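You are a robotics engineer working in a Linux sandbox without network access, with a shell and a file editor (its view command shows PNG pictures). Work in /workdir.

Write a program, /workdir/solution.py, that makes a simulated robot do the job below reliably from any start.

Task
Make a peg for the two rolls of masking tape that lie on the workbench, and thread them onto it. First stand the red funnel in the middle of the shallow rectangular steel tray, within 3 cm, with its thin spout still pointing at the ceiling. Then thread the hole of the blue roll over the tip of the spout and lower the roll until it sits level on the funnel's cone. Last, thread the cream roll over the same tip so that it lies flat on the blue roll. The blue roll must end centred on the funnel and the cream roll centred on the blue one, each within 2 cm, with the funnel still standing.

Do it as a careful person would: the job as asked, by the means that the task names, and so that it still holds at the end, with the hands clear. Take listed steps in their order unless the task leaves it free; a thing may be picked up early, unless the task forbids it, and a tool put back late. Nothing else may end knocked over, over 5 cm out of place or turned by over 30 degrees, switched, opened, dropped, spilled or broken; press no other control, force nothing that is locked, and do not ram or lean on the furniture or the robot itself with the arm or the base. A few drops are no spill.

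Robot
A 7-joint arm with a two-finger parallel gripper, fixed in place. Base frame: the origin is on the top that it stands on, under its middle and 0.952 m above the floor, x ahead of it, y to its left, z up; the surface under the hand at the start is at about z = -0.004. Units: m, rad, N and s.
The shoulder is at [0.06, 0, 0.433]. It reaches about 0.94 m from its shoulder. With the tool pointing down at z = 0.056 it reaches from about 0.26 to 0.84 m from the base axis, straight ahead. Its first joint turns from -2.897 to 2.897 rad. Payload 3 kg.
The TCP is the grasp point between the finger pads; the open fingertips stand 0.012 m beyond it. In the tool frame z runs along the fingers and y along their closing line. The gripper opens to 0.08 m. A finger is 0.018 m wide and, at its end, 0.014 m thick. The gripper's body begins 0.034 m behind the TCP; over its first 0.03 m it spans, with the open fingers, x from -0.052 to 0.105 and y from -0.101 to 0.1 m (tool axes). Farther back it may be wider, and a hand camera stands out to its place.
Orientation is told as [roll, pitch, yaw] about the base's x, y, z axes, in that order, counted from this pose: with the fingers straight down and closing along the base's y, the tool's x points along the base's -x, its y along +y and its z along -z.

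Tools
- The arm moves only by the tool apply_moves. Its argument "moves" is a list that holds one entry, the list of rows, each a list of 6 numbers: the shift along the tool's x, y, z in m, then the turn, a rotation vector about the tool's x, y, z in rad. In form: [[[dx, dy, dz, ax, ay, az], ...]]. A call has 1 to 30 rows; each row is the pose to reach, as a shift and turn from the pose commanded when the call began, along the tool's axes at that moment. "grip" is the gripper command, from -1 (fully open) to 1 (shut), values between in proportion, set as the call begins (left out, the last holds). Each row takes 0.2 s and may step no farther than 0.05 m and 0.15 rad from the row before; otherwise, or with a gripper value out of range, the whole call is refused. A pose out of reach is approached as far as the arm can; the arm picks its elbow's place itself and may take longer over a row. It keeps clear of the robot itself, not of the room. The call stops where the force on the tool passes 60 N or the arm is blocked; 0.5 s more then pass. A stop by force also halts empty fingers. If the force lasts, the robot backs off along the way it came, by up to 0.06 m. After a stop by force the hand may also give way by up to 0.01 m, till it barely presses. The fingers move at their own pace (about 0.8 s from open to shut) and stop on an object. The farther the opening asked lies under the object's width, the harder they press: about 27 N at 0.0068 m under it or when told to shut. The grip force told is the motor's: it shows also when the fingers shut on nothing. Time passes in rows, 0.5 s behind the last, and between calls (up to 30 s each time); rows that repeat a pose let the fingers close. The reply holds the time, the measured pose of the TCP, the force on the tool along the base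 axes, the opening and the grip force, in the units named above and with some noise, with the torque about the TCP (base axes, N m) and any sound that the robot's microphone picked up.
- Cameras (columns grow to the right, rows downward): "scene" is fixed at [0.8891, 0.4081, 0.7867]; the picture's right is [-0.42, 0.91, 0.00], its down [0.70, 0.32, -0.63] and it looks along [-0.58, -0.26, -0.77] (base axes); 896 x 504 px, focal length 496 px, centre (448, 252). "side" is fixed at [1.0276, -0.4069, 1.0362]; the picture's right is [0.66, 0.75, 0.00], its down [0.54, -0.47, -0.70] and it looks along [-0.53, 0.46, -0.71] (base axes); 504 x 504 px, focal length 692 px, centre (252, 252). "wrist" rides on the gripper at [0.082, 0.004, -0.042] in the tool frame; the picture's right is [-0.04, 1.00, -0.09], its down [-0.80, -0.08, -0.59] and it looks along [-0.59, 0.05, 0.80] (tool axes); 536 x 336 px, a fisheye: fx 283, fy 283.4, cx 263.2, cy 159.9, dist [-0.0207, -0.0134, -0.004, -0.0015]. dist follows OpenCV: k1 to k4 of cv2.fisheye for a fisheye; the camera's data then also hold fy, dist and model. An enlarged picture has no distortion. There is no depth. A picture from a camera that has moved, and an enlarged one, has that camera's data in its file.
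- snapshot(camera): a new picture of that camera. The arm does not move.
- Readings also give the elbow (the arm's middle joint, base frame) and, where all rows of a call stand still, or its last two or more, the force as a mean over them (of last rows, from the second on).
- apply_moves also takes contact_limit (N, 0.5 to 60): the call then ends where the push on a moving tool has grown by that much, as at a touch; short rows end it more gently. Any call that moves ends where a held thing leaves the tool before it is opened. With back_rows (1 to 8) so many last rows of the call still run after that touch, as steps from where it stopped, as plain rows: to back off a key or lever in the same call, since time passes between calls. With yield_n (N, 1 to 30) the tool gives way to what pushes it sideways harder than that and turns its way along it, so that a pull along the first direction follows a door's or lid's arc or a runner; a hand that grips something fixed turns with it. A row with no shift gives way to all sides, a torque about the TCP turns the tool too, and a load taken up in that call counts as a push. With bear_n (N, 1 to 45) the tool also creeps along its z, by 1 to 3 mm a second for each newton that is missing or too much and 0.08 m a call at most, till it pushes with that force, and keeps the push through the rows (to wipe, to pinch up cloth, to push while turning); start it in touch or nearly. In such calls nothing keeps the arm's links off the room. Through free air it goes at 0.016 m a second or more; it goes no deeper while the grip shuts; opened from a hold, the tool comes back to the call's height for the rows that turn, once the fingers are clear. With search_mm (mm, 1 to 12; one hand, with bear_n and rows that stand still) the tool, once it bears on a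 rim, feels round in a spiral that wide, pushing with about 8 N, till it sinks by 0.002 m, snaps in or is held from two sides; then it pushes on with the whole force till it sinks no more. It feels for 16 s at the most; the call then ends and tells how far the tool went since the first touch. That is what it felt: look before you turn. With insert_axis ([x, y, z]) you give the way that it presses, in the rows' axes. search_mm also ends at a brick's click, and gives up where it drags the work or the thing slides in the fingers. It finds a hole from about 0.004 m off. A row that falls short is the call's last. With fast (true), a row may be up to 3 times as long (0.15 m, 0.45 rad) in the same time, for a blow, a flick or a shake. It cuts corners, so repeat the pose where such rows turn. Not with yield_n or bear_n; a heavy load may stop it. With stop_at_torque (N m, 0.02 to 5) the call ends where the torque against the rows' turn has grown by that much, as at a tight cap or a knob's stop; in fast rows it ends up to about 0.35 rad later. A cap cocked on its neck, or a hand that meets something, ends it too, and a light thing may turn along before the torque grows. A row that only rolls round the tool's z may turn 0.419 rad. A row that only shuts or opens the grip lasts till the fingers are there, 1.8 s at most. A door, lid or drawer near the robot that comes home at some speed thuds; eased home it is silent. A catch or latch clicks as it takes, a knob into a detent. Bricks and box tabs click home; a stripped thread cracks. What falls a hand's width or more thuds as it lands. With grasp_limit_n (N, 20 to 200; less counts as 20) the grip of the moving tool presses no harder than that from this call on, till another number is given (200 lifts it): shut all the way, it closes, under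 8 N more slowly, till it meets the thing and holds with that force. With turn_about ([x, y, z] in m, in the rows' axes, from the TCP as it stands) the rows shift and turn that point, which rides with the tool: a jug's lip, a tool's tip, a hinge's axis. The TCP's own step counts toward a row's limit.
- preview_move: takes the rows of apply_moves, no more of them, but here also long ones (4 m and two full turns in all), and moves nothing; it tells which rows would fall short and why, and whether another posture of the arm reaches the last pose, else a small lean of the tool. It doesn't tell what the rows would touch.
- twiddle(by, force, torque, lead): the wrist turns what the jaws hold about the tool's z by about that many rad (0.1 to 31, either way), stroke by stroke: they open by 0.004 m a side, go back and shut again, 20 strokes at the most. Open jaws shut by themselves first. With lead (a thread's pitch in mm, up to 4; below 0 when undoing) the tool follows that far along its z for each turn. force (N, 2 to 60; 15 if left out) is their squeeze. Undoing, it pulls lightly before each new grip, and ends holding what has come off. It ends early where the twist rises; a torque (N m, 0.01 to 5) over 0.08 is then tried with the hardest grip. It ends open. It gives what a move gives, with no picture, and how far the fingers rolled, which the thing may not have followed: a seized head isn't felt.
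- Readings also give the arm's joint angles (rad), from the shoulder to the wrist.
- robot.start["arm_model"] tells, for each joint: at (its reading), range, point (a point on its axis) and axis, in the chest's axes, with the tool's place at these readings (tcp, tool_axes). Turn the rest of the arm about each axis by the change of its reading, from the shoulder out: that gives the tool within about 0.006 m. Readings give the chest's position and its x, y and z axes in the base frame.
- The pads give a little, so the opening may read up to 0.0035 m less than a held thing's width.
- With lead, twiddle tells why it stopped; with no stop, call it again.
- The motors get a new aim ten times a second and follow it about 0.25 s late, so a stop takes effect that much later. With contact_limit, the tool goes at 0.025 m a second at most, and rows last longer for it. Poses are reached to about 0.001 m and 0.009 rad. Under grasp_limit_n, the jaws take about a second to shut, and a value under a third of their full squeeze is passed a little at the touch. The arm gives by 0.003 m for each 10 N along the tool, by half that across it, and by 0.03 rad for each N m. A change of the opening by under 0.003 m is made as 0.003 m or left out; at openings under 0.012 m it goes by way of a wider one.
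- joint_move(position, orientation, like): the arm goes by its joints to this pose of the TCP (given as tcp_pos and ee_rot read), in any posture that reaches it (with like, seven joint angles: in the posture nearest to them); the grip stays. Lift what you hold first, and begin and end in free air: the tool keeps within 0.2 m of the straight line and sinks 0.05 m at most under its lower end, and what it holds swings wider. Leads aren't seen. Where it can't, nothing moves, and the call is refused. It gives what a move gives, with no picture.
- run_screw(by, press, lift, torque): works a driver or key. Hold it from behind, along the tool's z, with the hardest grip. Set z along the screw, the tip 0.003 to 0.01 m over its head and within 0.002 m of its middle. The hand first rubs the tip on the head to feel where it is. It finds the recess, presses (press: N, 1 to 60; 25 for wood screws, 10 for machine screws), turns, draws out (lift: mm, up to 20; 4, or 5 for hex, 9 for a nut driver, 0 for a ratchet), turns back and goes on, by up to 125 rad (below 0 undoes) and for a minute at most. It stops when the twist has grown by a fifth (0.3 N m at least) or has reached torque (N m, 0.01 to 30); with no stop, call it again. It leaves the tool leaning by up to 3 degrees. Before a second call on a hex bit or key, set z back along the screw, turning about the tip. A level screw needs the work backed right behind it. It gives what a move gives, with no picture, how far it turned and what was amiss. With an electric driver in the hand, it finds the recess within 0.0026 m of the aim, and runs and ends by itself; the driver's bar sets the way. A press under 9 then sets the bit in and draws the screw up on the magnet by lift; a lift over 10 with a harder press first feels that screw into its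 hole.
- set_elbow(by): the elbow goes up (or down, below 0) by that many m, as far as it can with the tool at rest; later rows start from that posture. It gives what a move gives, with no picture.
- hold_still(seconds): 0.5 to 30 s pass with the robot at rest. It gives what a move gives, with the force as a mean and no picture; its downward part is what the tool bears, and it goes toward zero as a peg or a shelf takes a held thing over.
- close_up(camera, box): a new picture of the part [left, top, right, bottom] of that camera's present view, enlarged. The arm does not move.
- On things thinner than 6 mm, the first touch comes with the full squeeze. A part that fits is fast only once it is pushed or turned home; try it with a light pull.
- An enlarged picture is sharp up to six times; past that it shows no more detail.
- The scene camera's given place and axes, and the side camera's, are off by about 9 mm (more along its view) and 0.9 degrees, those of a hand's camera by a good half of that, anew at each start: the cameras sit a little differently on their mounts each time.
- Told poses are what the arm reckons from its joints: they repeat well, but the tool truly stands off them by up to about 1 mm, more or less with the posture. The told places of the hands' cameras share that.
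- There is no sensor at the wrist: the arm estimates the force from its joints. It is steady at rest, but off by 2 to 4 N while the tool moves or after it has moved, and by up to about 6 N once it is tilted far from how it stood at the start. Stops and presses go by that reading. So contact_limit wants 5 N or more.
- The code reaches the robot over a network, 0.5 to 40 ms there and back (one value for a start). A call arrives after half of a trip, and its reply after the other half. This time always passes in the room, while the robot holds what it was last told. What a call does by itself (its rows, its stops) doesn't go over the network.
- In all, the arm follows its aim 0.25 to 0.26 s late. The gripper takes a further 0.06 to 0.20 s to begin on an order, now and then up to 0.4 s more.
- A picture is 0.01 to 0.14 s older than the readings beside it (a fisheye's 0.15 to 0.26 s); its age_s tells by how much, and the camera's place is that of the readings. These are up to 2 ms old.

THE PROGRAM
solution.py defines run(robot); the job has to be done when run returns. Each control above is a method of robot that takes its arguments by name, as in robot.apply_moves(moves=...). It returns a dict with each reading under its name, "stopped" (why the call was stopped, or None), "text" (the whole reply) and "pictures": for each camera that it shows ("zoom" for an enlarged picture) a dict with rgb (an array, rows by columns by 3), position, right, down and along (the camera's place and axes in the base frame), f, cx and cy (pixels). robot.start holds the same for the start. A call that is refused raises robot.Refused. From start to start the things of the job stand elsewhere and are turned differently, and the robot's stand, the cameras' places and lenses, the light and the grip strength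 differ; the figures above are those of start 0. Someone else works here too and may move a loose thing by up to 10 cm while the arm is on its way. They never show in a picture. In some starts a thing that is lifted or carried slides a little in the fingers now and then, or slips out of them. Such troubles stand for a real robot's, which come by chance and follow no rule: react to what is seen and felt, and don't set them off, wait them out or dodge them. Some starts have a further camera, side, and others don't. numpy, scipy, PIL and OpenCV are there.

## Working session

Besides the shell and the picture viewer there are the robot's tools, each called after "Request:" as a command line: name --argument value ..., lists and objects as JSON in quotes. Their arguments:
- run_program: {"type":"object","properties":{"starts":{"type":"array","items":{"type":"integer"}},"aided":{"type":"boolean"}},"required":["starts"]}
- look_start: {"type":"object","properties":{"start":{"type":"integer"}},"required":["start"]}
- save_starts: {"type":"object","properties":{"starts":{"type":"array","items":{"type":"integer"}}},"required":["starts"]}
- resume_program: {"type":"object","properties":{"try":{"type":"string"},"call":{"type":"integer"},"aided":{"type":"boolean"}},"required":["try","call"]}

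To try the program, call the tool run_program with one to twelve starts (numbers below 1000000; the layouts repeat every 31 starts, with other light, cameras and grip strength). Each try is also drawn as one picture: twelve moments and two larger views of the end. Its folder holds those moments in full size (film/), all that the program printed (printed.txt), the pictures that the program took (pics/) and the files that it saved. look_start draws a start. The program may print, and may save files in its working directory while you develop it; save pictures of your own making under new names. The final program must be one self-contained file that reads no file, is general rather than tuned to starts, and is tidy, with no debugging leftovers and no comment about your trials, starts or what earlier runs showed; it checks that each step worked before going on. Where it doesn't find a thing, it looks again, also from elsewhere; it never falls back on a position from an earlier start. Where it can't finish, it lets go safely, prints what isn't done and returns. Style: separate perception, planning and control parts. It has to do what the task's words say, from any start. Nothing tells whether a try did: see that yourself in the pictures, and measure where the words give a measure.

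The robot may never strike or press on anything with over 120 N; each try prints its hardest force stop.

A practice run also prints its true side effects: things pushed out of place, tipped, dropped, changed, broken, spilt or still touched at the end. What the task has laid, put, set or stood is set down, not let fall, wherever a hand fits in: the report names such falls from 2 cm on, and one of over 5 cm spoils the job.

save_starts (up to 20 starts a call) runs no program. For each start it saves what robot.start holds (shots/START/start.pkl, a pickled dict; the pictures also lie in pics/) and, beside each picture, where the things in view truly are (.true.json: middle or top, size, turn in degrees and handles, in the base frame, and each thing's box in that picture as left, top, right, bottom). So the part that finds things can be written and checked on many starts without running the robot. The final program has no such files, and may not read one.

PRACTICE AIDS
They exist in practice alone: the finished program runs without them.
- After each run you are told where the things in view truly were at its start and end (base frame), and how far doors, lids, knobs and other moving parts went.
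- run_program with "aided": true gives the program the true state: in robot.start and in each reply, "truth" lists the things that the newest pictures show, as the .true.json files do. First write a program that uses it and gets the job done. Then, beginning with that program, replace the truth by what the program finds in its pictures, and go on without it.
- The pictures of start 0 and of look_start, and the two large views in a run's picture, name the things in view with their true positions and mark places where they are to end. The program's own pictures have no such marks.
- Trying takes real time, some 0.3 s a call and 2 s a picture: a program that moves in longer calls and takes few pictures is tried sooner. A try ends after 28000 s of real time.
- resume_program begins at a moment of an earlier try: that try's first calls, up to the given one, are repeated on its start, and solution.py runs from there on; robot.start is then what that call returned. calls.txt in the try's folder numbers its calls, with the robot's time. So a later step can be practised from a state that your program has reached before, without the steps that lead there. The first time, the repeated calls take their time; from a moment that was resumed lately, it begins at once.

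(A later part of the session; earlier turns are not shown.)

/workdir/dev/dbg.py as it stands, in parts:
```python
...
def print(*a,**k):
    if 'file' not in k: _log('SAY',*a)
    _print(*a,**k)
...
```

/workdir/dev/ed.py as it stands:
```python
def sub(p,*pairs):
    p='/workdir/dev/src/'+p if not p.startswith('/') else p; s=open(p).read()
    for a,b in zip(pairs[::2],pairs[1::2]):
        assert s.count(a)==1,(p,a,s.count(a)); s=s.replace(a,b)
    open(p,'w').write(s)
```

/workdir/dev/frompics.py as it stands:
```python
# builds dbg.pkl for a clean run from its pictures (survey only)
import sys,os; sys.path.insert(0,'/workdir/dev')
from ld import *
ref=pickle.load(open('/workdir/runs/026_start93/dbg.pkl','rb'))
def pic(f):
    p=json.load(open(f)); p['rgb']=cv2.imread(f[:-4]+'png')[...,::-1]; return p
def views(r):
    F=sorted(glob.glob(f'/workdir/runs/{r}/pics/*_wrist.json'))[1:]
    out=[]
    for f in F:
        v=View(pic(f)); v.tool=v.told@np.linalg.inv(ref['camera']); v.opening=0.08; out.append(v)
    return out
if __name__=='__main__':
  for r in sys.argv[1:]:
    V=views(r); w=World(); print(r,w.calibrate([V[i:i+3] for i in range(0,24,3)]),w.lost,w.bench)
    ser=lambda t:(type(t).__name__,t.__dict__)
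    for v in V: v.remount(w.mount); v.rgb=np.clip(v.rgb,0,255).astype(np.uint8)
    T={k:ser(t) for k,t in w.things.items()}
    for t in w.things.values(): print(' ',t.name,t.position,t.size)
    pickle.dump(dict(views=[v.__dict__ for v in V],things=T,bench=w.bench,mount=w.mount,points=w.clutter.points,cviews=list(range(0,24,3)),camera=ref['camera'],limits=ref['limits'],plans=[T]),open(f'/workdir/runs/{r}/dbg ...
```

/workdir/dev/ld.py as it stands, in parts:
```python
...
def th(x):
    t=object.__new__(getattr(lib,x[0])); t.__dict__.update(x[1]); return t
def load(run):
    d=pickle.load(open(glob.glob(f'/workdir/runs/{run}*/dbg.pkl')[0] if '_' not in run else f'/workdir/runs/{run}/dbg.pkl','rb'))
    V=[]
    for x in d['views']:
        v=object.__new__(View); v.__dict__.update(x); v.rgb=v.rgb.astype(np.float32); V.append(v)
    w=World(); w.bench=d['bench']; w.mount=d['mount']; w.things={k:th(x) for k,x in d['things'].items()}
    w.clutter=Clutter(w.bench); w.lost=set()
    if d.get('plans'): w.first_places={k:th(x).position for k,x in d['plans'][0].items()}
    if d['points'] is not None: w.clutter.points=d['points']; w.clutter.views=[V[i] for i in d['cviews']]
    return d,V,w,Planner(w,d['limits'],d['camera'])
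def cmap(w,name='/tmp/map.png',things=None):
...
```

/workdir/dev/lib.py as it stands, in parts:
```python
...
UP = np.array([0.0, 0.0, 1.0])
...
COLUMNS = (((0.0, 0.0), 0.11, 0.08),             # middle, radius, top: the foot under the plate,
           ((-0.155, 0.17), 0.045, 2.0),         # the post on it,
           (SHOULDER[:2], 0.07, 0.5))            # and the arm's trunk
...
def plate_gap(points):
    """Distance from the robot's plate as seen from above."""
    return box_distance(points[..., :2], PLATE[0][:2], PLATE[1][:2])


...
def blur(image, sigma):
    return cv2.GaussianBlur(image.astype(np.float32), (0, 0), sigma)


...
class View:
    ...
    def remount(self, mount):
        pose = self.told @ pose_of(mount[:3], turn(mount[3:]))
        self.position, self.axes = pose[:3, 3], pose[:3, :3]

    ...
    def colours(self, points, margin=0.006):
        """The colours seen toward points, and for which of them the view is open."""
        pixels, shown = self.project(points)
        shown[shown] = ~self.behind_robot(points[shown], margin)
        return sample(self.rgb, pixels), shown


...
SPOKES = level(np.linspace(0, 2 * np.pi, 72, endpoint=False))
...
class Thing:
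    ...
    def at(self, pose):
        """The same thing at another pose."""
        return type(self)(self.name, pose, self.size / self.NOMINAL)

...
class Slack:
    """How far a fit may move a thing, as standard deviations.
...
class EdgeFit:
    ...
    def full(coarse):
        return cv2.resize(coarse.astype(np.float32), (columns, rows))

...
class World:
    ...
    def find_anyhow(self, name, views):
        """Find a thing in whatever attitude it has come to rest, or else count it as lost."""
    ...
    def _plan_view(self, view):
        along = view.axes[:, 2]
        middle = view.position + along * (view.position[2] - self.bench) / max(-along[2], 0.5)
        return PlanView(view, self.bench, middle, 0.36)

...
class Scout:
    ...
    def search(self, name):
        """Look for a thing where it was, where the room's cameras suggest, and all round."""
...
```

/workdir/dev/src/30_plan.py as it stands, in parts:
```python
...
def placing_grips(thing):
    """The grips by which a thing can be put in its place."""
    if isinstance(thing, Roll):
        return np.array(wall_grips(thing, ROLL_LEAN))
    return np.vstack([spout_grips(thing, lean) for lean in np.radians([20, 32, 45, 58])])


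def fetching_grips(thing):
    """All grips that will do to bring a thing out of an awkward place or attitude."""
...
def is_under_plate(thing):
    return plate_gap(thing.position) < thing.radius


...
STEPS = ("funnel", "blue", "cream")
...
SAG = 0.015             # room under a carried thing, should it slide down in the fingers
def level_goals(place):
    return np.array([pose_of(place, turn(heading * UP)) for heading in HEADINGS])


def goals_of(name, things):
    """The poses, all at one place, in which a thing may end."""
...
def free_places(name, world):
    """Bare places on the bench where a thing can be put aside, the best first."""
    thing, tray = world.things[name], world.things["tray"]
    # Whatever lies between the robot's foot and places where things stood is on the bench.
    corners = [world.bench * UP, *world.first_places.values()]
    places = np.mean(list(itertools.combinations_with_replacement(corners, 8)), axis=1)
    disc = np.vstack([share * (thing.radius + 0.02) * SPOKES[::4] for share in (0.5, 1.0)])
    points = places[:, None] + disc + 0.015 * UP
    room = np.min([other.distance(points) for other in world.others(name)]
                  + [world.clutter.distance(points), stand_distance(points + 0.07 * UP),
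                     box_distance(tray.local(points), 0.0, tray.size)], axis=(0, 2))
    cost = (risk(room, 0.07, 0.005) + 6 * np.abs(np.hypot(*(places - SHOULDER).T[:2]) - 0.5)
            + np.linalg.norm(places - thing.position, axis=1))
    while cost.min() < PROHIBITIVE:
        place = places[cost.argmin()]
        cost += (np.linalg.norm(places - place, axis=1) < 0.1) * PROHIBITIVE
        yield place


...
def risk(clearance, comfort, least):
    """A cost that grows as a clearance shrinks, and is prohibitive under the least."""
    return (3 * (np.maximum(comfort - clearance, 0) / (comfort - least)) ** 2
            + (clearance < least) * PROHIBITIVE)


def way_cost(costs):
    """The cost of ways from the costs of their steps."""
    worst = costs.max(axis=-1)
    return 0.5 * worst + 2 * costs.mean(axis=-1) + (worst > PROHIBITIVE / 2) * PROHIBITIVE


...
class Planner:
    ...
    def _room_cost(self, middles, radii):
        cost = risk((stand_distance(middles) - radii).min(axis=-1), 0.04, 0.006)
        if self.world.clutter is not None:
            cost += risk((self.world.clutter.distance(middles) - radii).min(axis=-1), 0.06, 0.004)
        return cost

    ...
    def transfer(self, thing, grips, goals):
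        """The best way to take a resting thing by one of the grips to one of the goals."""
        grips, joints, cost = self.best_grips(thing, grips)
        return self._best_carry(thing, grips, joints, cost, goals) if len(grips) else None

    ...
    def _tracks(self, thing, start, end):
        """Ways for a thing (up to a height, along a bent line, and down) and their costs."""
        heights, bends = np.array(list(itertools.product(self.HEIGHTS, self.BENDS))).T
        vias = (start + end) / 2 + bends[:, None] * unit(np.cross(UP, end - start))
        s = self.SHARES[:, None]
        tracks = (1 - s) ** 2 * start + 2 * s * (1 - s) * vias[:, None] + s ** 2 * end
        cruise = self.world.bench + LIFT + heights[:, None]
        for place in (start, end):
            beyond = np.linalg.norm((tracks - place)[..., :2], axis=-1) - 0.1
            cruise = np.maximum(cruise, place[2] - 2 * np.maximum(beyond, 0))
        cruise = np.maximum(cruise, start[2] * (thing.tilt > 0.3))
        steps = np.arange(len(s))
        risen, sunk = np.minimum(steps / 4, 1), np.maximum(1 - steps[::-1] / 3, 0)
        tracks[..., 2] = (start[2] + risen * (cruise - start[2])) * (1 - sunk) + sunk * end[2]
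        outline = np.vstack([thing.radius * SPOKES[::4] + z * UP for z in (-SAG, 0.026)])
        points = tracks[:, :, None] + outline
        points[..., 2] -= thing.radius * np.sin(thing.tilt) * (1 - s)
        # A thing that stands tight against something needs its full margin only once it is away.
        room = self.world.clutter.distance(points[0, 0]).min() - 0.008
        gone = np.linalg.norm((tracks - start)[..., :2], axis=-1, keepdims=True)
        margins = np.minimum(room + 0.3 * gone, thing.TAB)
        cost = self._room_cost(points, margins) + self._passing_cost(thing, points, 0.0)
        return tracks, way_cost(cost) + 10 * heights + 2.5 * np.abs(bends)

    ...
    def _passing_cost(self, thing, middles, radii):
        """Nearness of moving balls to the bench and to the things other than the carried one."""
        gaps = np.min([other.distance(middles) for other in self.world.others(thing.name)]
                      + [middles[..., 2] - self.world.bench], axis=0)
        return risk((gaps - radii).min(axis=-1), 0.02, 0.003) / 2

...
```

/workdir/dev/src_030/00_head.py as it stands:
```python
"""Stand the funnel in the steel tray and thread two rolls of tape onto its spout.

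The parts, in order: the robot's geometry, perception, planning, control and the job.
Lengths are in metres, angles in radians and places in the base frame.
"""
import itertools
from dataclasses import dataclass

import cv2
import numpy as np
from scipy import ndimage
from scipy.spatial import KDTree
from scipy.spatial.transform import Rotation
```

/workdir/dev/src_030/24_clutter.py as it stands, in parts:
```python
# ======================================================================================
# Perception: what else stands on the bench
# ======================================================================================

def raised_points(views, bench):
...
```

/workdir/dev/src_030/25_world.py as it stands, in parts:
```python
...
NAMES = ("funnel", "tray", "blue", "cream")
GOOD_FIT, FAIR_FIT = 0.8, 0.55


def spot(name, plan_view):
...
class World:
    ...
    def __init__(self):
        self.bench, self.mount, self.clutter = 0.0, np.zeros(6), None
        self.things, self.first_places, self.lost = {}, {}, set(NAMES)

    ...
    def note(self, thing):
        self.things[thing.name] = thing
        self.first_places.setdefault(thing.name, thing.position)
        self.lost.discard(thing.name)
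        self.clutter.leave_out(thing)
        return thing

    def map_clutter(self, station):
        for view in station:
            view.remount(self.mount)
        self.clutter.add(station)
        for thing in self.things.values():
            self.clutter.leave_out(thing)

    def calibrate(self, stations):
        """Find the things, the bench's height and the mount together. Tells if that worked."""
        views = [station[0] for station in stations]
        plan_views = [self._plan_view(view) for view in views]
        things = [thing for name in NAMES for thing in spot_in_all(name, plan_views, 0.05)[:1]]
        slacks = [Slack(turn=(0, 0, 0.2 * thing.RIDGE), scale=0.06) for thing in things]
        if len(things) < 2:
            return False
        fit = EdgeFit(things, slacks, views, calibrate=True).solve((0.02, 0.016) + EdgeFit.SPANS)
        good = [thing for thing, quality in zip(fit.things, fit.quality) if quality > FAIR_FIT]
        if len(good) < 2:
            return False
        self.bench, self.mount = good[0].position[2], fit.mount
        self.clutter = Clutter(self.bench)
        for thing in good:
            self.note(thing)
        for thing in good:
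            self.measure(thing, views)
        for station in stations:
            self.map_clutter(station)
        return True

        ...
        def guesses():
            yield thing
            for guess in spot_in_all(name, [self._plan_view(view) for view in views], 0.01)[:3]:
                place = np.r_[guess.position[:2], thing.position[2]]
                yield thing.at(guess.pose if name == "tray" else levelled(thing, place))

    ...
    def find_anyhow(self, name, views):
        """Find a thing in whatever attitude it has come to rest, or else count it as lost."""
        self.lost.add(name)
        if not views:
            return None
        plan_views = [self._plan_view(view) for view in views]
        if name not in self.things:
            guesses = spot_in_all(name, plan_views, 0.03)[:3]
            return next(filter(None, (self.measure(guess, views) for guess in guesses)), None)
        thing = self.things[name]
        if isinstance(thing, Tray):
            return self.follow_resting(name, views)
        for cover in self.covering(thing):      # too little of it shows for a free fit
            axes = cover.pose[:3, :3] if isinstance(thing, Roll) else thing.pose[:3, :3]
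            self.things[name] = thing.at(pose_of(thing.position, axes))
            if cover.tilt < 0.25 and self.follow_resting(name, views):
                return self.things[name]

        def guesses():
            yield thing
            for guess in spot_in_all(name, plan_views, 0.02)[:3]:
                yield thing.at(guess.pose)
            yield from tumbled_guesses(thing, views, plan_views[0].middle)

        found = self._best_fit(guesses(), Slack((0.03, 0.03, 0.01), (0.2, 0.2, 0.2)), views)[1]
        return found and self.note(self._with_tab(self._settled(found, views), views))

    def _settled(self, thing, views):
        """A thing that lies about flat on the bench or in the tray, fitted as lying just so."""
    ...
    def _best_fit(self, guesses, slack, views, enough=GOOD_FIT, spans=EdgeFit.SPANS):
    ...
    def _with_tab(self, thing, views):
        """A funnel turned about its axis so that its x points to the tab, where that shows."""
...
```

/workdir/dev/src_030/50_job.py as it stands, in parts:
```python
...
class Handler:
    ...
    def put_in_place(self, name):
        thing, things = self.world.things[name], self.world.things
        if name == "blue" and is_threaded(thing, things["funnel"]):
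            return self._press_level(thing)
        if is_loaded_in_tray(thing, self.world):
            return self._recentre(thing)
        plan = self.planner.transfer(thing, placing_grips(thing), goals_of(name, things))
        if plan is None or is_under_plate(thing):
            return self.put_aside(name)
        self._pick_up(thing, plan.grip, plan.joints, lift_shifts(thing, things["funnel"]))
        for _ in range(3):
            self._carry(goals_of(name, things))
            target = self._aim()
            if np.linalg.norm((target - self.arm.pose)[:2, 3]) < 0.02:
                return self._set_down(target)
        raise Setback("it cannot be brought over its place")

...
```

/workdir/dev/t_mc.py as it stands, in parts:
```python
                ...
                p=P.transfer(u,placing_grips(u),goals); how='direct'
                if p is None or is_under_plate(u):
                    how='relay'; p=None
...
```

```bash
cd /workdir && cat > solution.py <<'E'
def run(robot):
    r=robot.start; print(r['t'],r['tcp_pos'],r['ee_rot'],r['grip_width'],r['stopped'],r['text'][-300:])
    for k in range(8):
        r=robot.snapshot(camera='side')
        print([(t['centre'],t['tilt']) for t in r['truth'] if t['name']=='masking tape'])
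        import time; time.sleep(0.25)
E
```

```text
(no output)
```

Request:
resume_program --try "031_start124" --call 173 --aided true

```text
start 124: the program ran to its end; ended at 214 s after 8 calls; force stops 0; side effects: masking tape on the floor; masking tape was dropped, not set down; picture: runs/032_start124/film.png
truly, at the start (base frame, m): funnel middle [0.686, 0.172, 0.063], turned -80.0 degrees; drip tray top [0.498, 0.072, 0.0], turned -59.0 degrees; masking tape middle [0.229, 0.119, 0.009], turned -140.0 degrees; masking tape middle [0.197, -0.059, 0.009], turned -84.0 degrees; steel drip tray middle [0.498, 0.072, 0.005], turned -59.0 degrees; jointing paste tube middle [0.42, 0.422, 0.01], turned -11.0 degrees; green bottle cap middle [0.895, 0.053, 0.169], turned -140.0 degrees; cross-head screwdriver middle [0.683, 0.5, 0.007], turned 116.0 degrees; red screwdriver middle [0.392, 0.477, 0.003], turned 171.0 degrees; measuring beaker middle [0.849, 0.304, 0.024], turned 7.0 degrees; yellow spout middle [0.301, 0.415, 0.002], turned -28.0 degrees; machine oil bottle middle [0.895, 0.053, 0.085], turned -140.0 degrees
truly, at the end (base frame, m): funnel middle [0.501, 0.063, 0.067], turned -74.0 degrees; masking tape middle [0.497, 0.072, 0.048], turned -135.0 degrees; masking tape middle [0.545, -0.226, -0.914], turned -96.0 degrees; steel drip tray middle [0.498, 0.072, 0.005], turned -59.0 degrees; machine oil bottle middle [0.895, 0.053, 0.085], turned -140.0 degrees; green bottle cap middle [0.895, 0.053, 0.169], turned -140.0 degrees
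truly, parts that move: oil can trigger turns from 0 (shut) to 12 (open) degrees: -0 at the start, -0 to -0 on the way, -0 at the end
211.8 [0.5072, -0.0871, 0.0803] [-0.009, 1.045, -1.236] 0.0 stopped in row 11: the held thing left the tool; the commanded pose is now the measured one ]
elbow: [0.303, -0.1671, 0.574]
joints allow a turn about the tool's z of: [1.92, -4.887]
chest position: [0.0001, -0.0001, 0.4331]
chest axes: [[1.0, 0.0, 0.0], [0.0, 1.0, 0.0], [0.0, 0.0, 1.0]]
heard: thud
stopped in row 11: the held thing left the tool; the commanded pose is now the measured one
[([0.497, 0.072, 0.048], 2), ([0.54, -0.25, -0.881], 50)]
[([0.497, 0.072, 0.048], 2), ([0.568, -0.244, -0.891], 67)]
[([0.497, 0.072, 0.048], 2), ([0.538, -0.274, -0.89], 82)]
[([0.497, 0.072, 0.048], 2), ([0.546, -0.309, -0.891], 88)]
[([0.497, 0.072, 0.048], 2), ([0.577, -0.308, -0.892], 61)]
[([0.497, 0.072, 0.048], 2), ([0.57, -0.258, -0.898], 48)]
[([0.497, 0.072, 0.048], 2), ([0.558, -0.241, -0.904], 37)]
[([0.497, 0.072, 0.048], 2), ([0.545, -0.228, -0.911], 28)]
```

```bash
cd /workdir && cp dev/solution_030.py solution.py
```

```text
(no output)
```

```bash
cd /workdir; cat > /tmp/g.py <<'E'
import sys; sys.path.insert(0,'dev')
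from ld import *
def agree(views,w):
    def detail(v):
        rgb,shown=v.colours(pts); l=np.log(rgb.sum(-1)+75); return blur(l,0.5)-blur(l,2.0),shown
    pts=w._plan_view(views[0]).points
    D,S=zip(*map(detail,views))
    ncc=np.min([blur(D[0]*d,3)/np.sqrt(blur(D[0]**2,3)*blur(d*d,3)+1e-12) for d in D[1:]],0)
    ok=ndimage.binary_erosion(np.all(S,0),iterations=4)
    return pts,ncc,ok
T=[]
for r in sys.argv[1:]:
    d,V,w,P=load(r); M=np.full((300,300),-1.0); C=np.zeros((300,300,3),np.uint8)
    for i in d['cviews'][:8]:
        p,n,ok=agree(V[i:i+3],w); c=np.clip(np.round((p[ok][:,:2]+(0.5,1.2))/0.008).astype(int),0,299); np.maximum.at(M,tuple(c.T),n[ok]); C[tuple(c.T)]=np.clip(V[i].colours(p[ok])[0][:,::-1]*1.4,0,255)
    im=cv2.applyColorMap((np.clip(M,0,1)*255).astype(np.uint8),cv2.COLORMAP_JET); T.append(np.vstack([C[:230],im[:230]]))
cv2.imwrite('/tmp/g.png',np.vstack([np.hstack(T[:5]),np.hstack(T[5:])]))
E
python3 /tmp/g.py 024_start{62,63,64,65,66,67,68,69,70,71}
```

```text
(no output)
```

View /tmp/g.png

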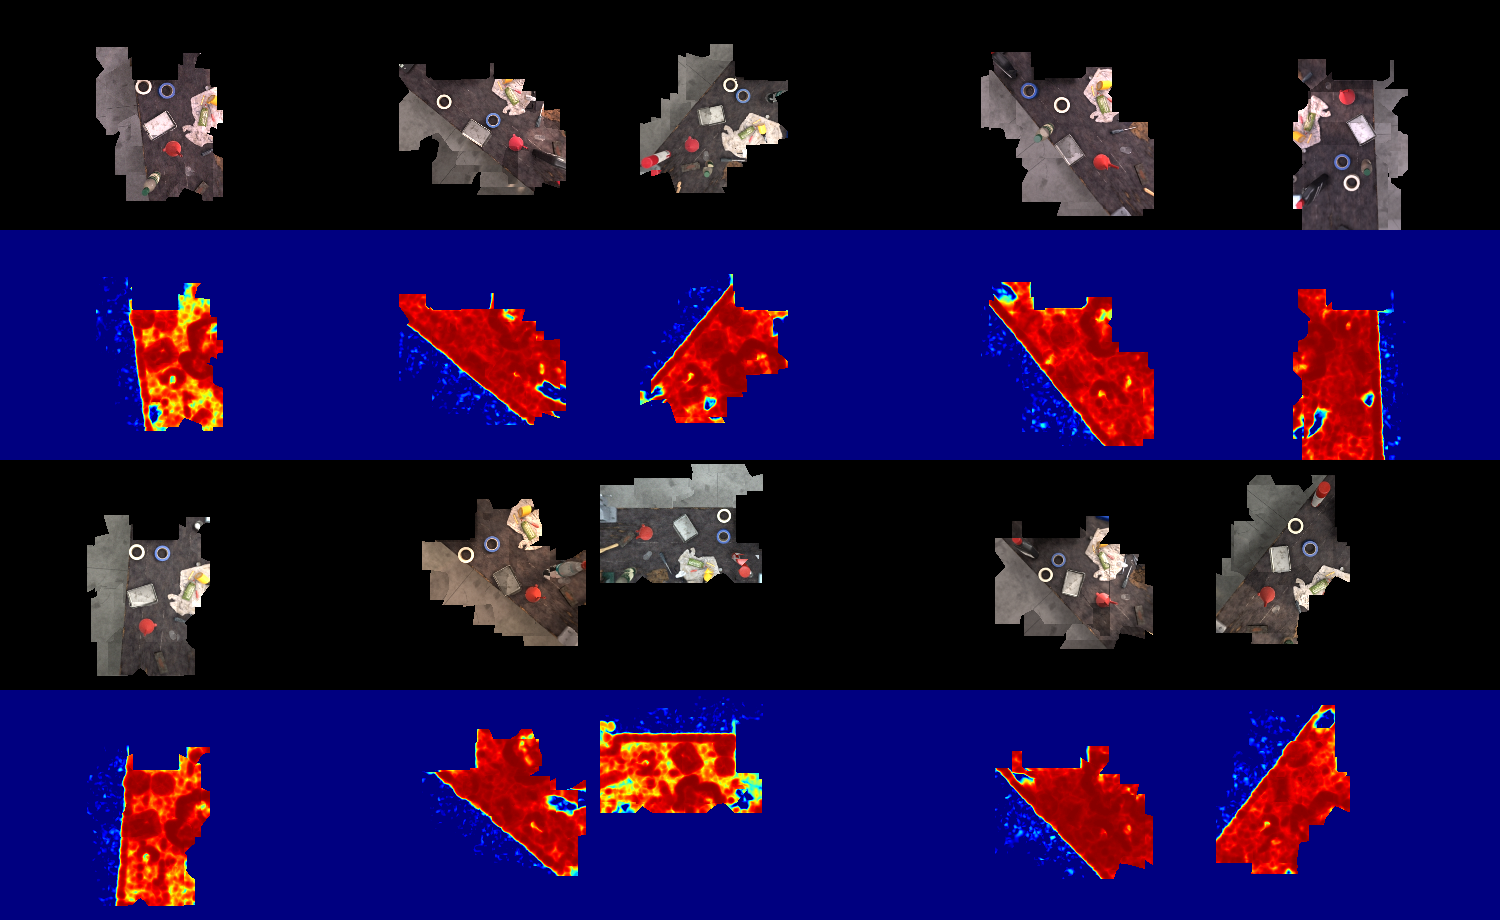

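```bash
cd /workdir && cat > /tmp/e.py <<'E'
import sys; sys.path.insert(0,'dev')
from ed import sub
sub('00_head.py','import KDTree','import ConvexHull, KDTree')
sub('24_clutter.py','''# Perception: what else stands on the bench
# ======================================================================================
''','''# Perception: where the bench ends, and what else stands on it
# ======================================================================================

class BenchOutline:
    """The convex outline of what has been seen of the bench's top."""

    def __init__(self):
        self.hull = ConvexHull(COLUMNS[0][1] * SPOKES[:, :2])

    def add(self, views, grid):
        """Take in those places of a grid on the top that show the same grain in all the views."""
        colours, shown = zip(*(view.colours(grid) for view in views))
        first, *others = (blur(light, 0.5) - blur(light, 2.0)
                          for light in np.log(np.sum(colours, axis=-1) + 75))
        alike = [blur(first * other, 3) > 0.375 * blur(first ** 2 + other ** 2, 3)
                 for other in others]
        sure = ndimage.binary_erosion(np.all([*alike, *shown], axis=0), iterations=6)
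        self.hull = ConvexHull(np.vstack([self.hull.points[self.hull.vertices], grid[sure, :2]]))

    def margin(self, points):
        """How far inside the outline points lie, as seen from above."""
        normals, offsets = self.hull.equations[:, :2], self.hull.equations[:, 2]
        return np.maximum(-(points[..., :2] @ normals.T + offsets).max(axis=-1), 0)

''')
sub('25_world.py','''        self.bench, self.mount, self.clutter = 0.0, np.zeros(6), None
''','''        self.bench, self.outline, self.clutter, self.mount = 0.0, BenchOutline(), None, np.zeros(6)
''','''        self.clutter.add(station)
''','''        self.outline.add(station, self._plan_view(station[0]).points)
        self.clutter.add(station)
''','def map_clutter','def map_bench','            self.map_clutter(station)','            self.map_bench(station)')
s=open('dev/src/50_job.py').read().replace('map_clutter','map_bench'); open('dev/src/50_job.py','w').write(s)
sub('30_plan.py','''            + np.linalg.norm(places - thing.position, axis=1))
''','''            + np.linalg.norm(places - thing.position, axis=1) + brink_cost(places, world))
''','''def way_cost(costs):''','''def brink_cost(places, world):
    """Nearness to the bench's edge, where a thing that slips would fall to the floor."""
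    return 2 * risk(world.outline.margin(places), 0.14, 0.0)


def way_cost(costs):''','''        cost = self._room_cost(points, margins) + self._passing_cost(thing, points, 0.0)
''','''        cost = (self._room_cost(points, margins) + self._passing_cost(thing, points, 0.0)
                + brink_cost(tracks, self.world))
''','''        outline = np.vstack([thing.radius * SPOKES[::4] + z * UP for z in (-SAG, 0.026)])
        points = tracks[:, :, None] + outline
''','''        rims = np.vstack([thing.radius * SPOKES[::4] + z * UP for z in (-SAG, 0.026)])
        points = tracks[:, :, None] + rims
''')
sub('50_job.py','if plan is None or is_under_plate(thing):','if plan is None or plate_gap(thing.position) < 0.02:')
E
python3 /tmp/e.py && dev/build.sh && grep -n map_clutter dev/*.py | grep -v solution_; sed -i 's/^    return d,V,w,Planner/    for i in d["cviews"] or []: w.outline.add(V[i:i+3],w._plan_view(V[i]).points)\n    return d,V,w,Planner/' dev/ld.py; sed -i 's/is_under_plate(u)/plate_gap(u.position)<0.02/' dev/t_mc.py
cat > dev/t_routes.py <<'E'
import sys; sys.path.insert(0,'dev')
from ld import *
T=[]; K=0.005
for r in sys.argv[1:]:
    d,V,w,P=load(r); w.things={k:th(x) for k,x in d['plans'][0].items()}
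    mid=np.mean([t.position for t in w.things.values()],0); o=mid[:2]-125*K
    g=np.dstack([*np.meshgrid(o[0]+K*np.arange(250),o[1]+K*np.arange(250),indexing='ij'),np.full((250,250),w.bench)])
    C=np.zeros((250,250,3)); N=np.zeros((250,250,1))
    for i in d['cviews'][:8]: c,s=V[i].colours(g); C+=c*s[...,None]; N+=s[...,None]
    im=np.clip(C/(N+1e-6)*1.3,0,255).astype(np.uint8)[...,::-1].copy()
    px=lambda p:np.round((p[:,:2]-o)[:,::-1]/K).astype(np.int32)
    cv2.polylines(im,[px(w.outline.hull.points[w.outline.hull.vertices])],True,(0,255,0),1); out=r
    for s,col in zip(STEPS,((0,0,255),(255,200,0),(0,255,255))):
        u=w.things[s]; goals=goals_of(s,w.things); p=P.transfer(u,placing_grips(u),goals); ps=[p]
        if p is None or plate_gap(u.position)<0.02:
            p=next(filter(None,(P.transfer(u,fetching_grips(u),level_goals(pl)) for pl in itertools.islice(free_places(s,w),4))))
            v=w.things[s]=u.at(p.end@np.linalg.inv(p.grip)); ps=[p,P.transfer(v,placing_grips(v),goals)]
        for p in ps:
            tr=(p.path@np.linalg.inv(p.grip))[:,:3,3]; cv2.polylines(im,[px(tr)],False,col,1); m=w.outline.margin(tr)
            out+=f' | {s[0]} c{p.cost:.1f} z{tr[10,2]:.2f} m{m[0]:.2f},{m.min():.2f},{m[-1]:.2f}'
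        w.things[s]=u.at(goals[0])
    print(out,flush=True); cv2.putText(im,r[9:],(3,15),0,0.5,(0,255,255)); T.append(im)
while len(T)%6: T.append(0*T[0])
cv2.imwrite('/tmp/g.png',np.vstack([np.hstack(T[i:i+6]) for i in range(0,len(T),6)]))
E
python3 dev/t_routes.py $(ls runs | grep -E '^02[457]_')
```

```text
dev/t_stress.py:10:    w=World(); w.map_clutter=lambda s:None
024_start62 | f c0.0 z0.05 m0.25,0.17,0.17 | b c0.7 z0.05 m0.25,0.17,0.17 | c c2.1 z0.05 m0.07,0.07,0.17
024_start63 | f c0.8 z0.05 m0.22,0.09,0.09 | b c1.2 z0.14 m0.25,0.09,0.09 | c c1.1 z0.05 m0.12,0.09,0.09
024_start64 | f c1.2 z0.05 m0.20,0.17,0.17 | b c0.9 z0.05 m0.25,0.17,0.17 | c c1.1 z0.05 m0.12,0.12,0.17
024_start65 | f c0.4 z0.05 m0.23,0.10,0.10 | b c2.0 z0.05 m0.15,0.10,0.10 | c c0.6 z0.05 m0.28,0.10,0.10
024_start66 | f c0.1 z0.05 m0.22,0.12,0.12 | b c0.3 z0.05 m0.28,0.12,0.12 | c c4.8 z0.05 m0.21,0.21,0.27 | c c0.2 z0.05 m0.27,0.12,0.12
024_start67 | f c0.0 z0.05 m0.19,0.15,0.15 | b c0.4 z0.05 m0.28,0.15,0.15 | c c1.5 z0.05 m0.08,0.08,0.15
024_start68 | f c0.1 z0.05 m0.17,0.12,0.12 | b c0.3 z0.05 m0.27,0.12,0.12 | c c1.2 z0.05 m0.08,0.08,0.12
024_start69 | f c0.1 z0.05 m0.21,0.17,0.17 | b c1.5 z0.05 m0.23,0.17,0.17 | c c3.0 z0.05 m0.07,0.07,0.17
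024_start70 | f c0.1 z0.05 m0.26,0.18,0.18 | b c0.9 z0.06 m0.23,0.18,0.18 | c c1.8 z0.05 m0.08,0.08,0.18
024_start71 | f c1.1 z0.05 m0.23,0.14,0.14 | b c0.3 z0.05 m0.27,0.14,0.14 | c c1.4 z0.05 m0.08,0.08,0.14
025_start72 | f c0.0 z0.05 m0.28,0.15,0.15 | b c0.5 z0.05 m0.27,0.15,0.15 | c c1.4 z0.05 m0.08,0.08,0.15
025_start73 | f c0.7 z0.05 m0.21,0.09,0.09 | b c1.9 z0.05 m0.25,0.09,0.09 | c c3.4 z0.07 m0.07,0.07,0.09
025_start74 | f c0.3 z0.05 m0.17,0.11,0.11 | b c0.7 z0.08 m0.17,0.11,0.11 | c c0.7 z0.05 m0.12,0.11,0.11
025_start75 | f c1.8 z0.06 m0.30,0.12,0.12 | b c0.3 z0.06 m0.26,0.12,0.12 | c c1.3 z0.06 m0.08,0.08,0.12
025_start76 | f c0.7 z0.05 m0.22,0.19,0.19 | b c0.9 z0.08 m0.25,0.19,0.19 | c c0.9 z0.05 m0.10,0.10,0.19
025_start77 | f c0.0 z0.05 m0.20,0.17,0.17 | b c0.4 z0.05 m0.27,0.17,0.17 | c c1.5 z0.05 m0.08,0.08,0.17
025_start78 | f c0.7 z0.05 m0.14,0.10,0.10 | b c1.3 z0.05 m0.24,0.10,0.10 | c c1.9 z0.05 m0.09,0.09,0.10
025_start79 | f c0.2 z0.05 m0.16,0.11,0.11 | b c0.8 z0.05 m0.18,0.11,0.11 | c c0.8 z0.05 m0.20,0.11,0.11
025_start80 | f c0.4 z0.05 m0.21,0.11,0.11 | b c0.5 z0.05 m0.30,0.11,0.11 | c c3.8 z0.25 m0.07,0.07,0.11
025_start81 | f c0.1 z0.05 m0.17,0.12,0.12 | b c0.7 z0.05 m0.26,0.12,0.12 | c c1.5 z0.05 m0.08,0.08,0.12
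027_start20 | f c1.0 z0.05 m0.11,0.09,0.09 | b c1.0 z0.05 m0.22,0.09,0.09 | c c5.1 z0.05 m0.10,0.10,0.22 | c c0.7 z0.05 m0.22,0.09,0.09
027_start21 | f c0.0 z0.05 m0.21,0.16,0.16 | b c0.3 z0.05 m0.27,0.16,0.16 | c c0.9 z0.05 m0.09,0.09,0.16
027_start22 | f c0.5 z0.06 m0.22,0.16,0.16 | b c0.3 z0.06 m0.25,0.16,0.16 | c c1.5 z0.06 m0.12,0.12,0.16
027_start23 | f c0.5 z0.05 m0.26,0.18,0.18 | b c0.3 z0.05 m0.25,0.18,0.18 | c c1.1 z0.05 m0.09,0.09,0.18
027_start24 | f c3.6 z0.05 m0.29,0.11,0.11 | b c0.9 z0.05 m0.27,0.11,0.11 | c c0.3 z0.05 m0.24,0.11,0.11
027_start25 | f c2.6 z0.08 m0.25,0.17,0.17 | b c0.4 z0.05 m0.26,0.17,0.17 | c c2.7 z0.25 m0.11,0.11,0.17
027_start26 | f c1.9 z0.05 m0.14,0.13,0.13 | b c1.6 z0.05 m0.08,0.08,0.13 | c c1.7 z0.05 m0.09,0.09,0.13
027_start27 | f c1.9 z0.05 m0.20,0.09,0.09 | b c1.9 z0.05 m0.25,0.09,0.09 | c c1.1 z0.05 m0.26,0.09,0.09
027_start28 | f c0.0 z0.06 m0.21,0.21,0.21 | b c0.5 z0.06 m0.24,0.21,0.21 | c c1.8 z0.06 m0.08,0.08,0.21
027_start29 | f c0.3 z0.05 m0.26,0.21,0.21 | b c1.0 z0.05 m0.11,0.11,0.21 | c c0.5 z0.05 m0.15,0.15,0.21
027_start30 | f c0.2 z0.05 m0.15,0.12,0.12 | b c0.5 z0.05 m0.28,0.12,0.12 | c c0.3 z0.05 m0.15,0.12,0.12
```

View /tmp/g.png

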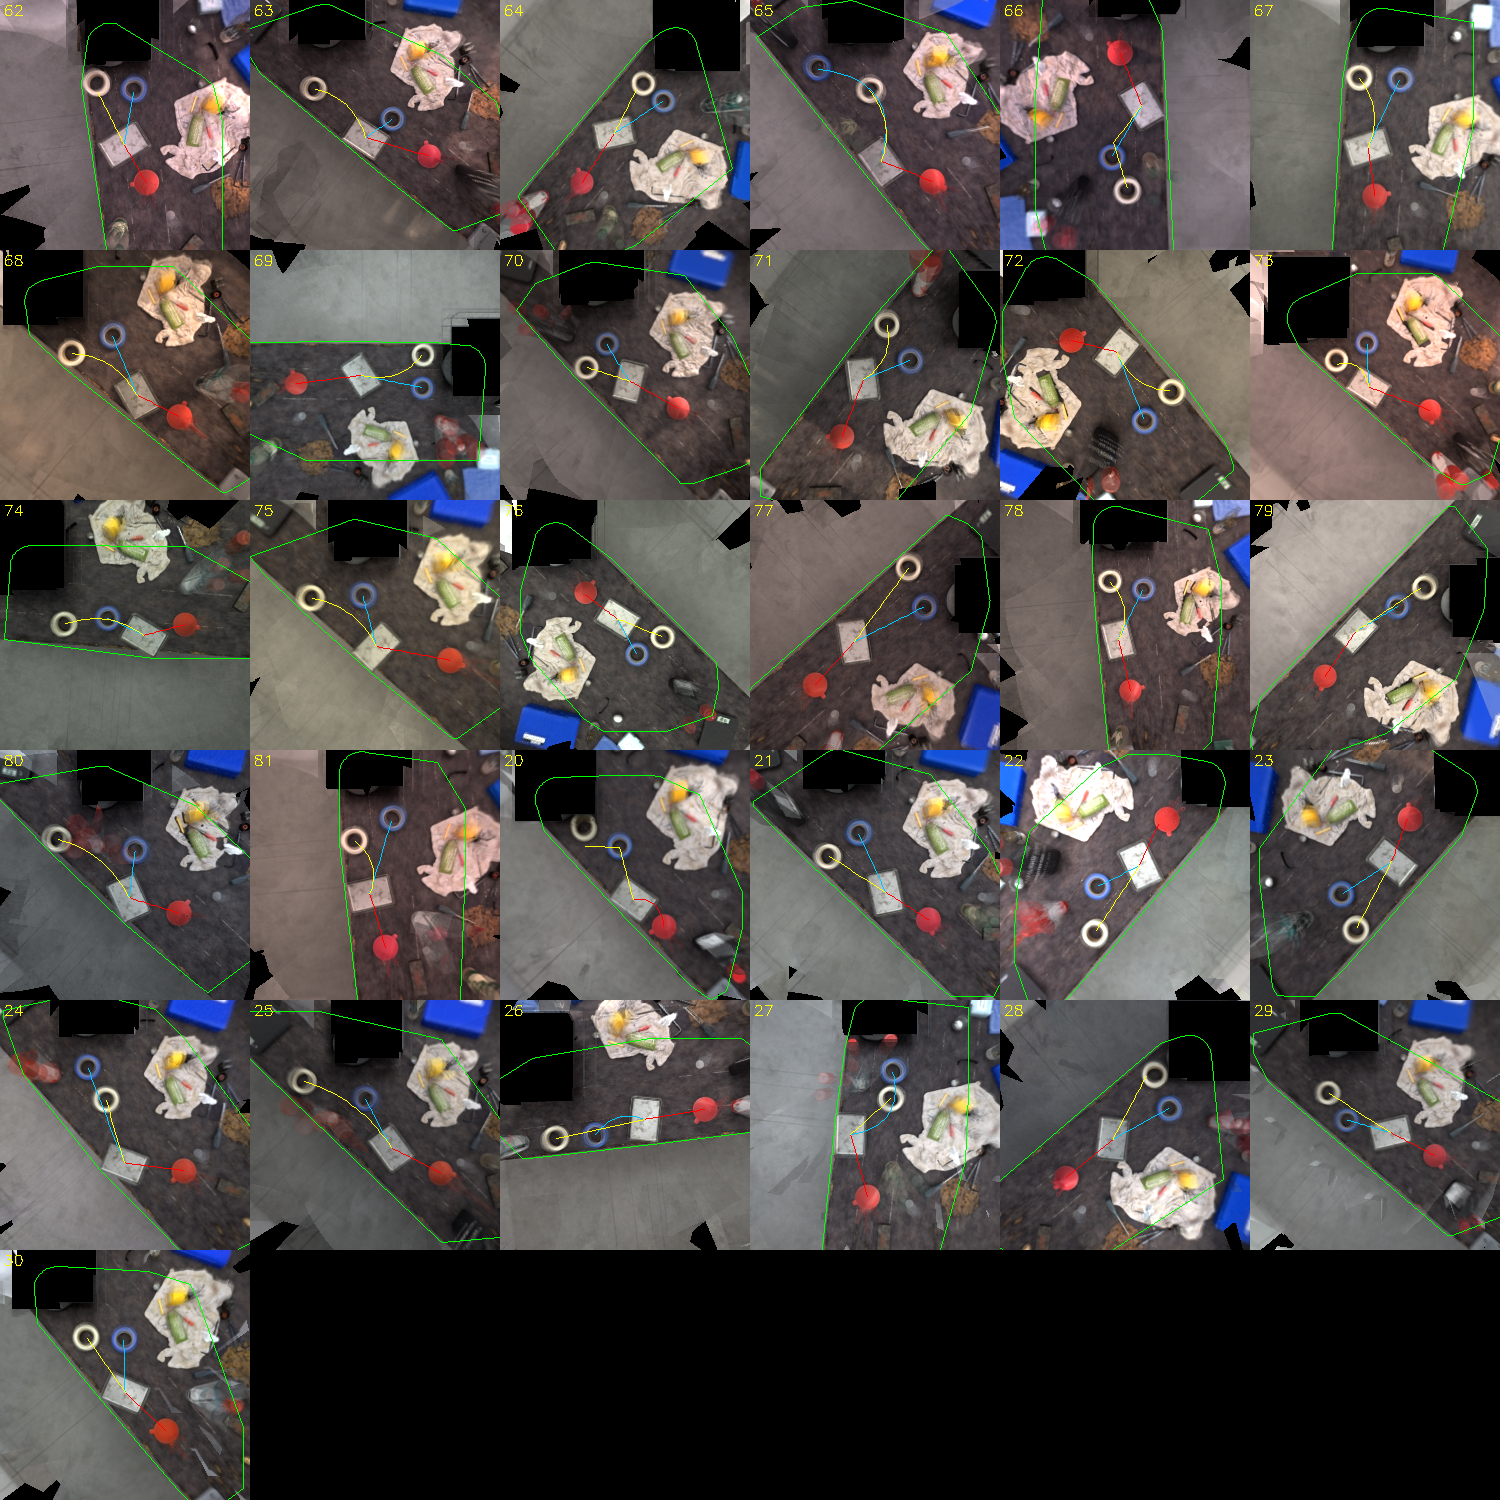

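```bash
cd /workdir; sed -i 's/map_clutter/map_bench/' dev/t_stress.py; python3 dev/frompics.py 031_start124 && cat > /tmp/h.py <<'E'
import sys; sys.path.insert(0,'dev')
from frompics import *
d,_,w,P=load('031_start124'); V=views('031_start124')
for v in V: v.remount(w.mount)
for n in STEPS[:2]: w.things[n]=w.things[n].at(goals_of(n,w.things)[0])
t0=w.things['cream']; bf=w._best_fit; Q=[0]
def f(*a,**k): r=bf(*a,**k); Q[0]=r[0]; return r
w._best_fit=f
for i in range(41,63,2):
    w.things['cream']=t0; r=w.find_anyhow('cream',V[i:i+2]); print(i,w._plan_view(V[i]).middle,r and (r.position,np.degrees(r.tilt),Q[0]))
E
python3 /tmp/h.py; cat runs/0{14,15,16,17,18,19,20,21,23,24,25,26,29}_*/log.txt | grep find_anyhow | grep -v None | awk '{print $6,substr($4,2,4)}' | sort | awk '{k=$1" "substr($2,1,3) (substr($2,4,1)<5?"0":"5"); c[k]++} END{for(k in c) print k,c[k]}' | sort | tr '\n' ';'; grep -H find_anyhow runs/0{17,18,19,20,21,23,24,25,26,29}_*/log.txt | grep -E "q0\.[56]" | grep -v "None\|tray" | cut -c1-150 | head -30
```

```text
031_start124 True set() -0.0030278654528138817
  funnel [ 0.685  0.183 -0.003] [0.062 0.134]
  tray [ 0.498  0.073 -0.003] [0.106 0.074 0.019]
  blue [ 0.229  0.118 -0.003] [0.06  0.041 0.027]
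  cream [ 0.198 -0.06  -0.003] [0.06  0.041 0.027]
41 [ 0.49  -0.149 -0.003] None
43 [ 0.504 -0.075 -0.003] None
45 [ 0.598  0.277 -0.003] None
47 [ 0.995  0.131 -0.003] None
49 [ 0.457  0.123 -0.003] None
51 [ 0.345  0.26  -0.003] None
53 [ 0.698  0.43  -0.003] None
55 [ 0.444  0.037 -0.003] None
57 [ 0.826 -0.045 -0.003] None
59 [ 0.129  0.38  -0.003] None
61 [ 0.307  0.724 -0.003] (array([0.188, 1.033, 0.027]), np.float64(39.3992339784441), np.float64(0.5729166666666666))
blue 0.70 4;blue 0.75 7;blue 0.80 11;blue 0.85 15;blue 0.90 28;blue 0.95 145;blue 1.00 17;cream 0.90 28;cream 0.95 87;cream 1.00 1;funnel 0.70 1;funnel 0.75 7;funnel 0.80 18;funnel 0.85 138;funnel 0.90 80;funnel 0.95 84;funnel 1.00 2;tray 0.55 1;tray 0.60 3;tray 0.65 9;tray 0.70 15;tray 0.75 32;tray 0.80 49;tray 0.85 82;tray 0.90 92;tray 0.95 48;
```

```bash
cd /workdir && cat > /tmp/e.py <<'E'
import sys; sys.path.insert(0,'dev')
from ed import sub
sub('25_world.py','GOOD_FIT, FAIR_FIT = 0.8, 0.55\n','''GOOD_FIT, FAIR_FIT = 0.8, 0.55
FREE_FIT = 0.65         # a fit that may take any attitude matches more edges by chance
''','''        found = self._best_fit(guesses(), Slack((0.03, 0.03, 0.01), (0.2, 0.2, 0.2)), views)[1]
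        return found and self.note(self._with_tab(self._settled(found, views), views))
''','''        quality, found = self._best_fit(guesses(), Slack((0.03, 0.03, 0.01), (0.2,) * 3), views)
        if quality < FREE_FIT:
            return None
        return self.note(self._with_tab(self._settled(found, views), views))
''')
E
python3 /tmp/e.py && dev/build.sh final && awk 'length>100' solution.py
R=$(ls runs | grep -E '^02[457]_'); A=$(echo "$R" | awk 'NR%2'); B=$(echo "$R" | awk 'NR%2==0')
export OMP_NUM_THREADS=1 OPENBLAS_NUM_THREADS=1
python3 - <<'E'
s=open('/workdir/dev/t_mc.py').read()
s=s.replace("                w.things[s]=u.at(goals[0])\n","""                if p:
                    tr=(p.path@np.linalg.inv(p.grip))[:,:3,3]; m=w.outline.margin(tr)
                    if m.min()<min(m[0],m[-1],0.07)-0.01: print(r,name,s,'EDGE',m[0].round(2),m.min().round(2),m[-1].round(2),how,flush=True)
                w.things[s]=u.at(goals[0])\n""")
open('/workdir/dev/t_mc.py','w').write(s)
E
python3 dev/t_mc.py 3 5 $A > /tmp/mcA.txt 2>&1 & python3 dev/t_mc.py 4 5 $B > /tmp/mcB.txt 2>&1; wait; cat /tmp/mcA.txt /tmp/mcB.txt
```

```text
024_start66 cream cream [0.947 0.014] -> [ 1.002 -0.005] r 0.942 plate 0.851 clutter 0.102 relay
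024_start66 cream cream [0.947 0.014] -> [1.006 0.093] r 0.950 plate 0.855 clutter 0.095 relay
024_start68 funnel funnel [0.572 0.661] -> [0.579 0.754] r 0.915 plate 0.691 clutter 0.049 relay
024_start68 funnel funnel [0.572 0.661] -> [0.662 0.683] r 0.911 plate 0.696 clutter 0.149 relay
025_start76 funnel funnel [0.241 0.152] -> [0.164 0.107] r 0.149 plate 0.013 clutter 0.068 relay
027_start20 cream cream [0.148 0.138] -> [0.095 0.17 ] r 0.174 plate -0.041 clutter 0.314 relay
027_start22 cream cream [ 0.736 -0.534] -> [ 0.744 -0.623] r 0.925 plate 0.771 clutter 0.040 relay
027_start22 cream cream [ 0.736 -0.534] -> [ 0.832 -0.555] r 0.951 plate 0.802 clutter 0.150 relay
027_start24 funnel funnel [0.777 0.488] -> [0.85  0.473] r 0.921 plate 0.747 clutter 0.095 relay
027_start24 funnel funnel [0.777 0.488] -> [0.819 0.56 ] r 0.943 plate 0.753 clutter 0.038 relay
027_start30 funnel funnel [0.708 0.548] -> [0.718 0.624] r 0.907 plate 0.702 clutter 0.080 relay
027_start30 funnel funnel [0.708 0.548] -> [0.766 0.559] r 0.901 plate 0.707 clutter 0.153 relay
n 270 bad 12
024_start65 funnel funnel [0.792 0.408] -> [0.871 0.399] r 0.904 plate 0.744 clutter 0.159 relay
025_start73 cream cream [0.212 0.14 ] -> [0.114 0.144] r 0.153 plate -0.037 clutter 0.306 relay
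025_start77 funnel funnel [ 0.419 -0.763] -> [ 0.385 -0.857] r 0.916 plate 0.762 clutter 0.175 relay
025_start77 funnel funnel [ 0.419 -0.763] -> [ 0.478 -0.809] r 0.910 plate 0.752 clutter 0.076 relay
027_start27 funnel funnel [ 0.886 -0.035] -> [ 0.973 -0.036] r 0.914 plate 0.822 clutter 0.021 relay
n 268 bad 5
```

```bash
cd /workdir && cp solution.py dev/solution_033.py; rm -rf dev/src_033; cp -r dev/src dev/src_033; cat > /tmp/s.py <<'E'
import re,glob,numpy as np
np.set_printoptions(precision=0,suppress=True)
n=0
for f in sorted(glob.glob('runs/0*/log.txt')):
    L=open(f).read().split('\n'); n+=1
    for i,l in enumerate(L):
        if 'no longer where' in l:
            name=l.split()[2][:-1]
            def P(l): return np.array(re.search(name+r' \[([^\]]*)\]',l).group(1).split(),float)
            try:
                a=P([x for x in L[:i] if ('measure' in x or 'find_anyhow' in x) and f's {name} [' in x][-1]); b=P(next(x for x in L[i:] if 'find_anyhow' in x and f's {name} [' in x))
                print(f[5:17],name,a[:2],b[:2],'d',round(np.hypot(*(a-b)[:2])),'r',round(np.hypot(a[0]-60,a[1])),round(np.hypot(b[0]-60,b[1])))
            except Exception as e: print(f,name,'?')
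print(n)
E
python3 /tmp/s.py; grep -l "no longer" runs/*/printed.txt | wc -l;  ls runs/0{12,14,15,16,24,25,26,27,29,30,31}_*/printed.txt | wc -l
```

```text
runs/010_start8/log.txt cream ?
runs/010_start8/log.txt cream ?
012_start5/l funnel [825. -30.] [773. -82.] d 73 r 765 718
012_start6/l funnel [572. 658.] [571. 750.] d 92 r 834 908
014_start4/l funnel [275. -21.] [195. -13.] d 81 r 216 136
018_start13/ blue [417.  81.] [324.  41.] d 101 r 366 268
019_start17/ funnel [ 359. -687.] [ 292. -657.] d 73 r 749 697
019_start17/ funnel [ 136. -532.] [ 136. -532.] d 0 r 537 537
019_start17/ funnel [ 136. -532.] [ 136. -532.] d 0 r 537 537
019_start17/ funnel [ 136. -532.] [ 136. -532.] d 0 r 537 537
019_start17/ funnel [ 136. -532.] [ 136. -532.] d 0 r 537 537
019_start17/ funnel [ 136. -532.] [ 136. -532.] d 0 r 537 537
019_start17/ funnel [ 136. -532.] [ 136. -532.] d 0 r 537 537
019_start17/ funnel [ 136. -532.] [ 136. -532.] d 0 r 537 537
019_start17/ funnel [ 136. -532.] [ 136. -532.] d 0 r 537 537
019_start17/ funnel [ 136. -532.] [ 136. -532.] d 0 r 537 537
019_start17/ funnel [ 136. -532.] [ 136. -532.] d 0 r 537 537
019_start18/ funnel [626. 385.] [691. 406.] d 69 r 685 751
020_start16/ funnel [810.  74.] [862.  83.] d 53 r 753 806
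020_start17/ funnel [ 359. -687.] [ 326. -739.] d 61 r 749 785
021_start46/ funnel [ 417. -764.] [ 372. -717.] d 65 r 843 782
025_start80/ funnel [625. 386.] [684. 345.] d 71 r 684 713
026_start104 funnel [460. 602.] [446. 681.] d 80 r 723 783
026_start95/ funnel [ 659. -467.] [ 611. -396.] d 86 r 759 678
94
23
89
```

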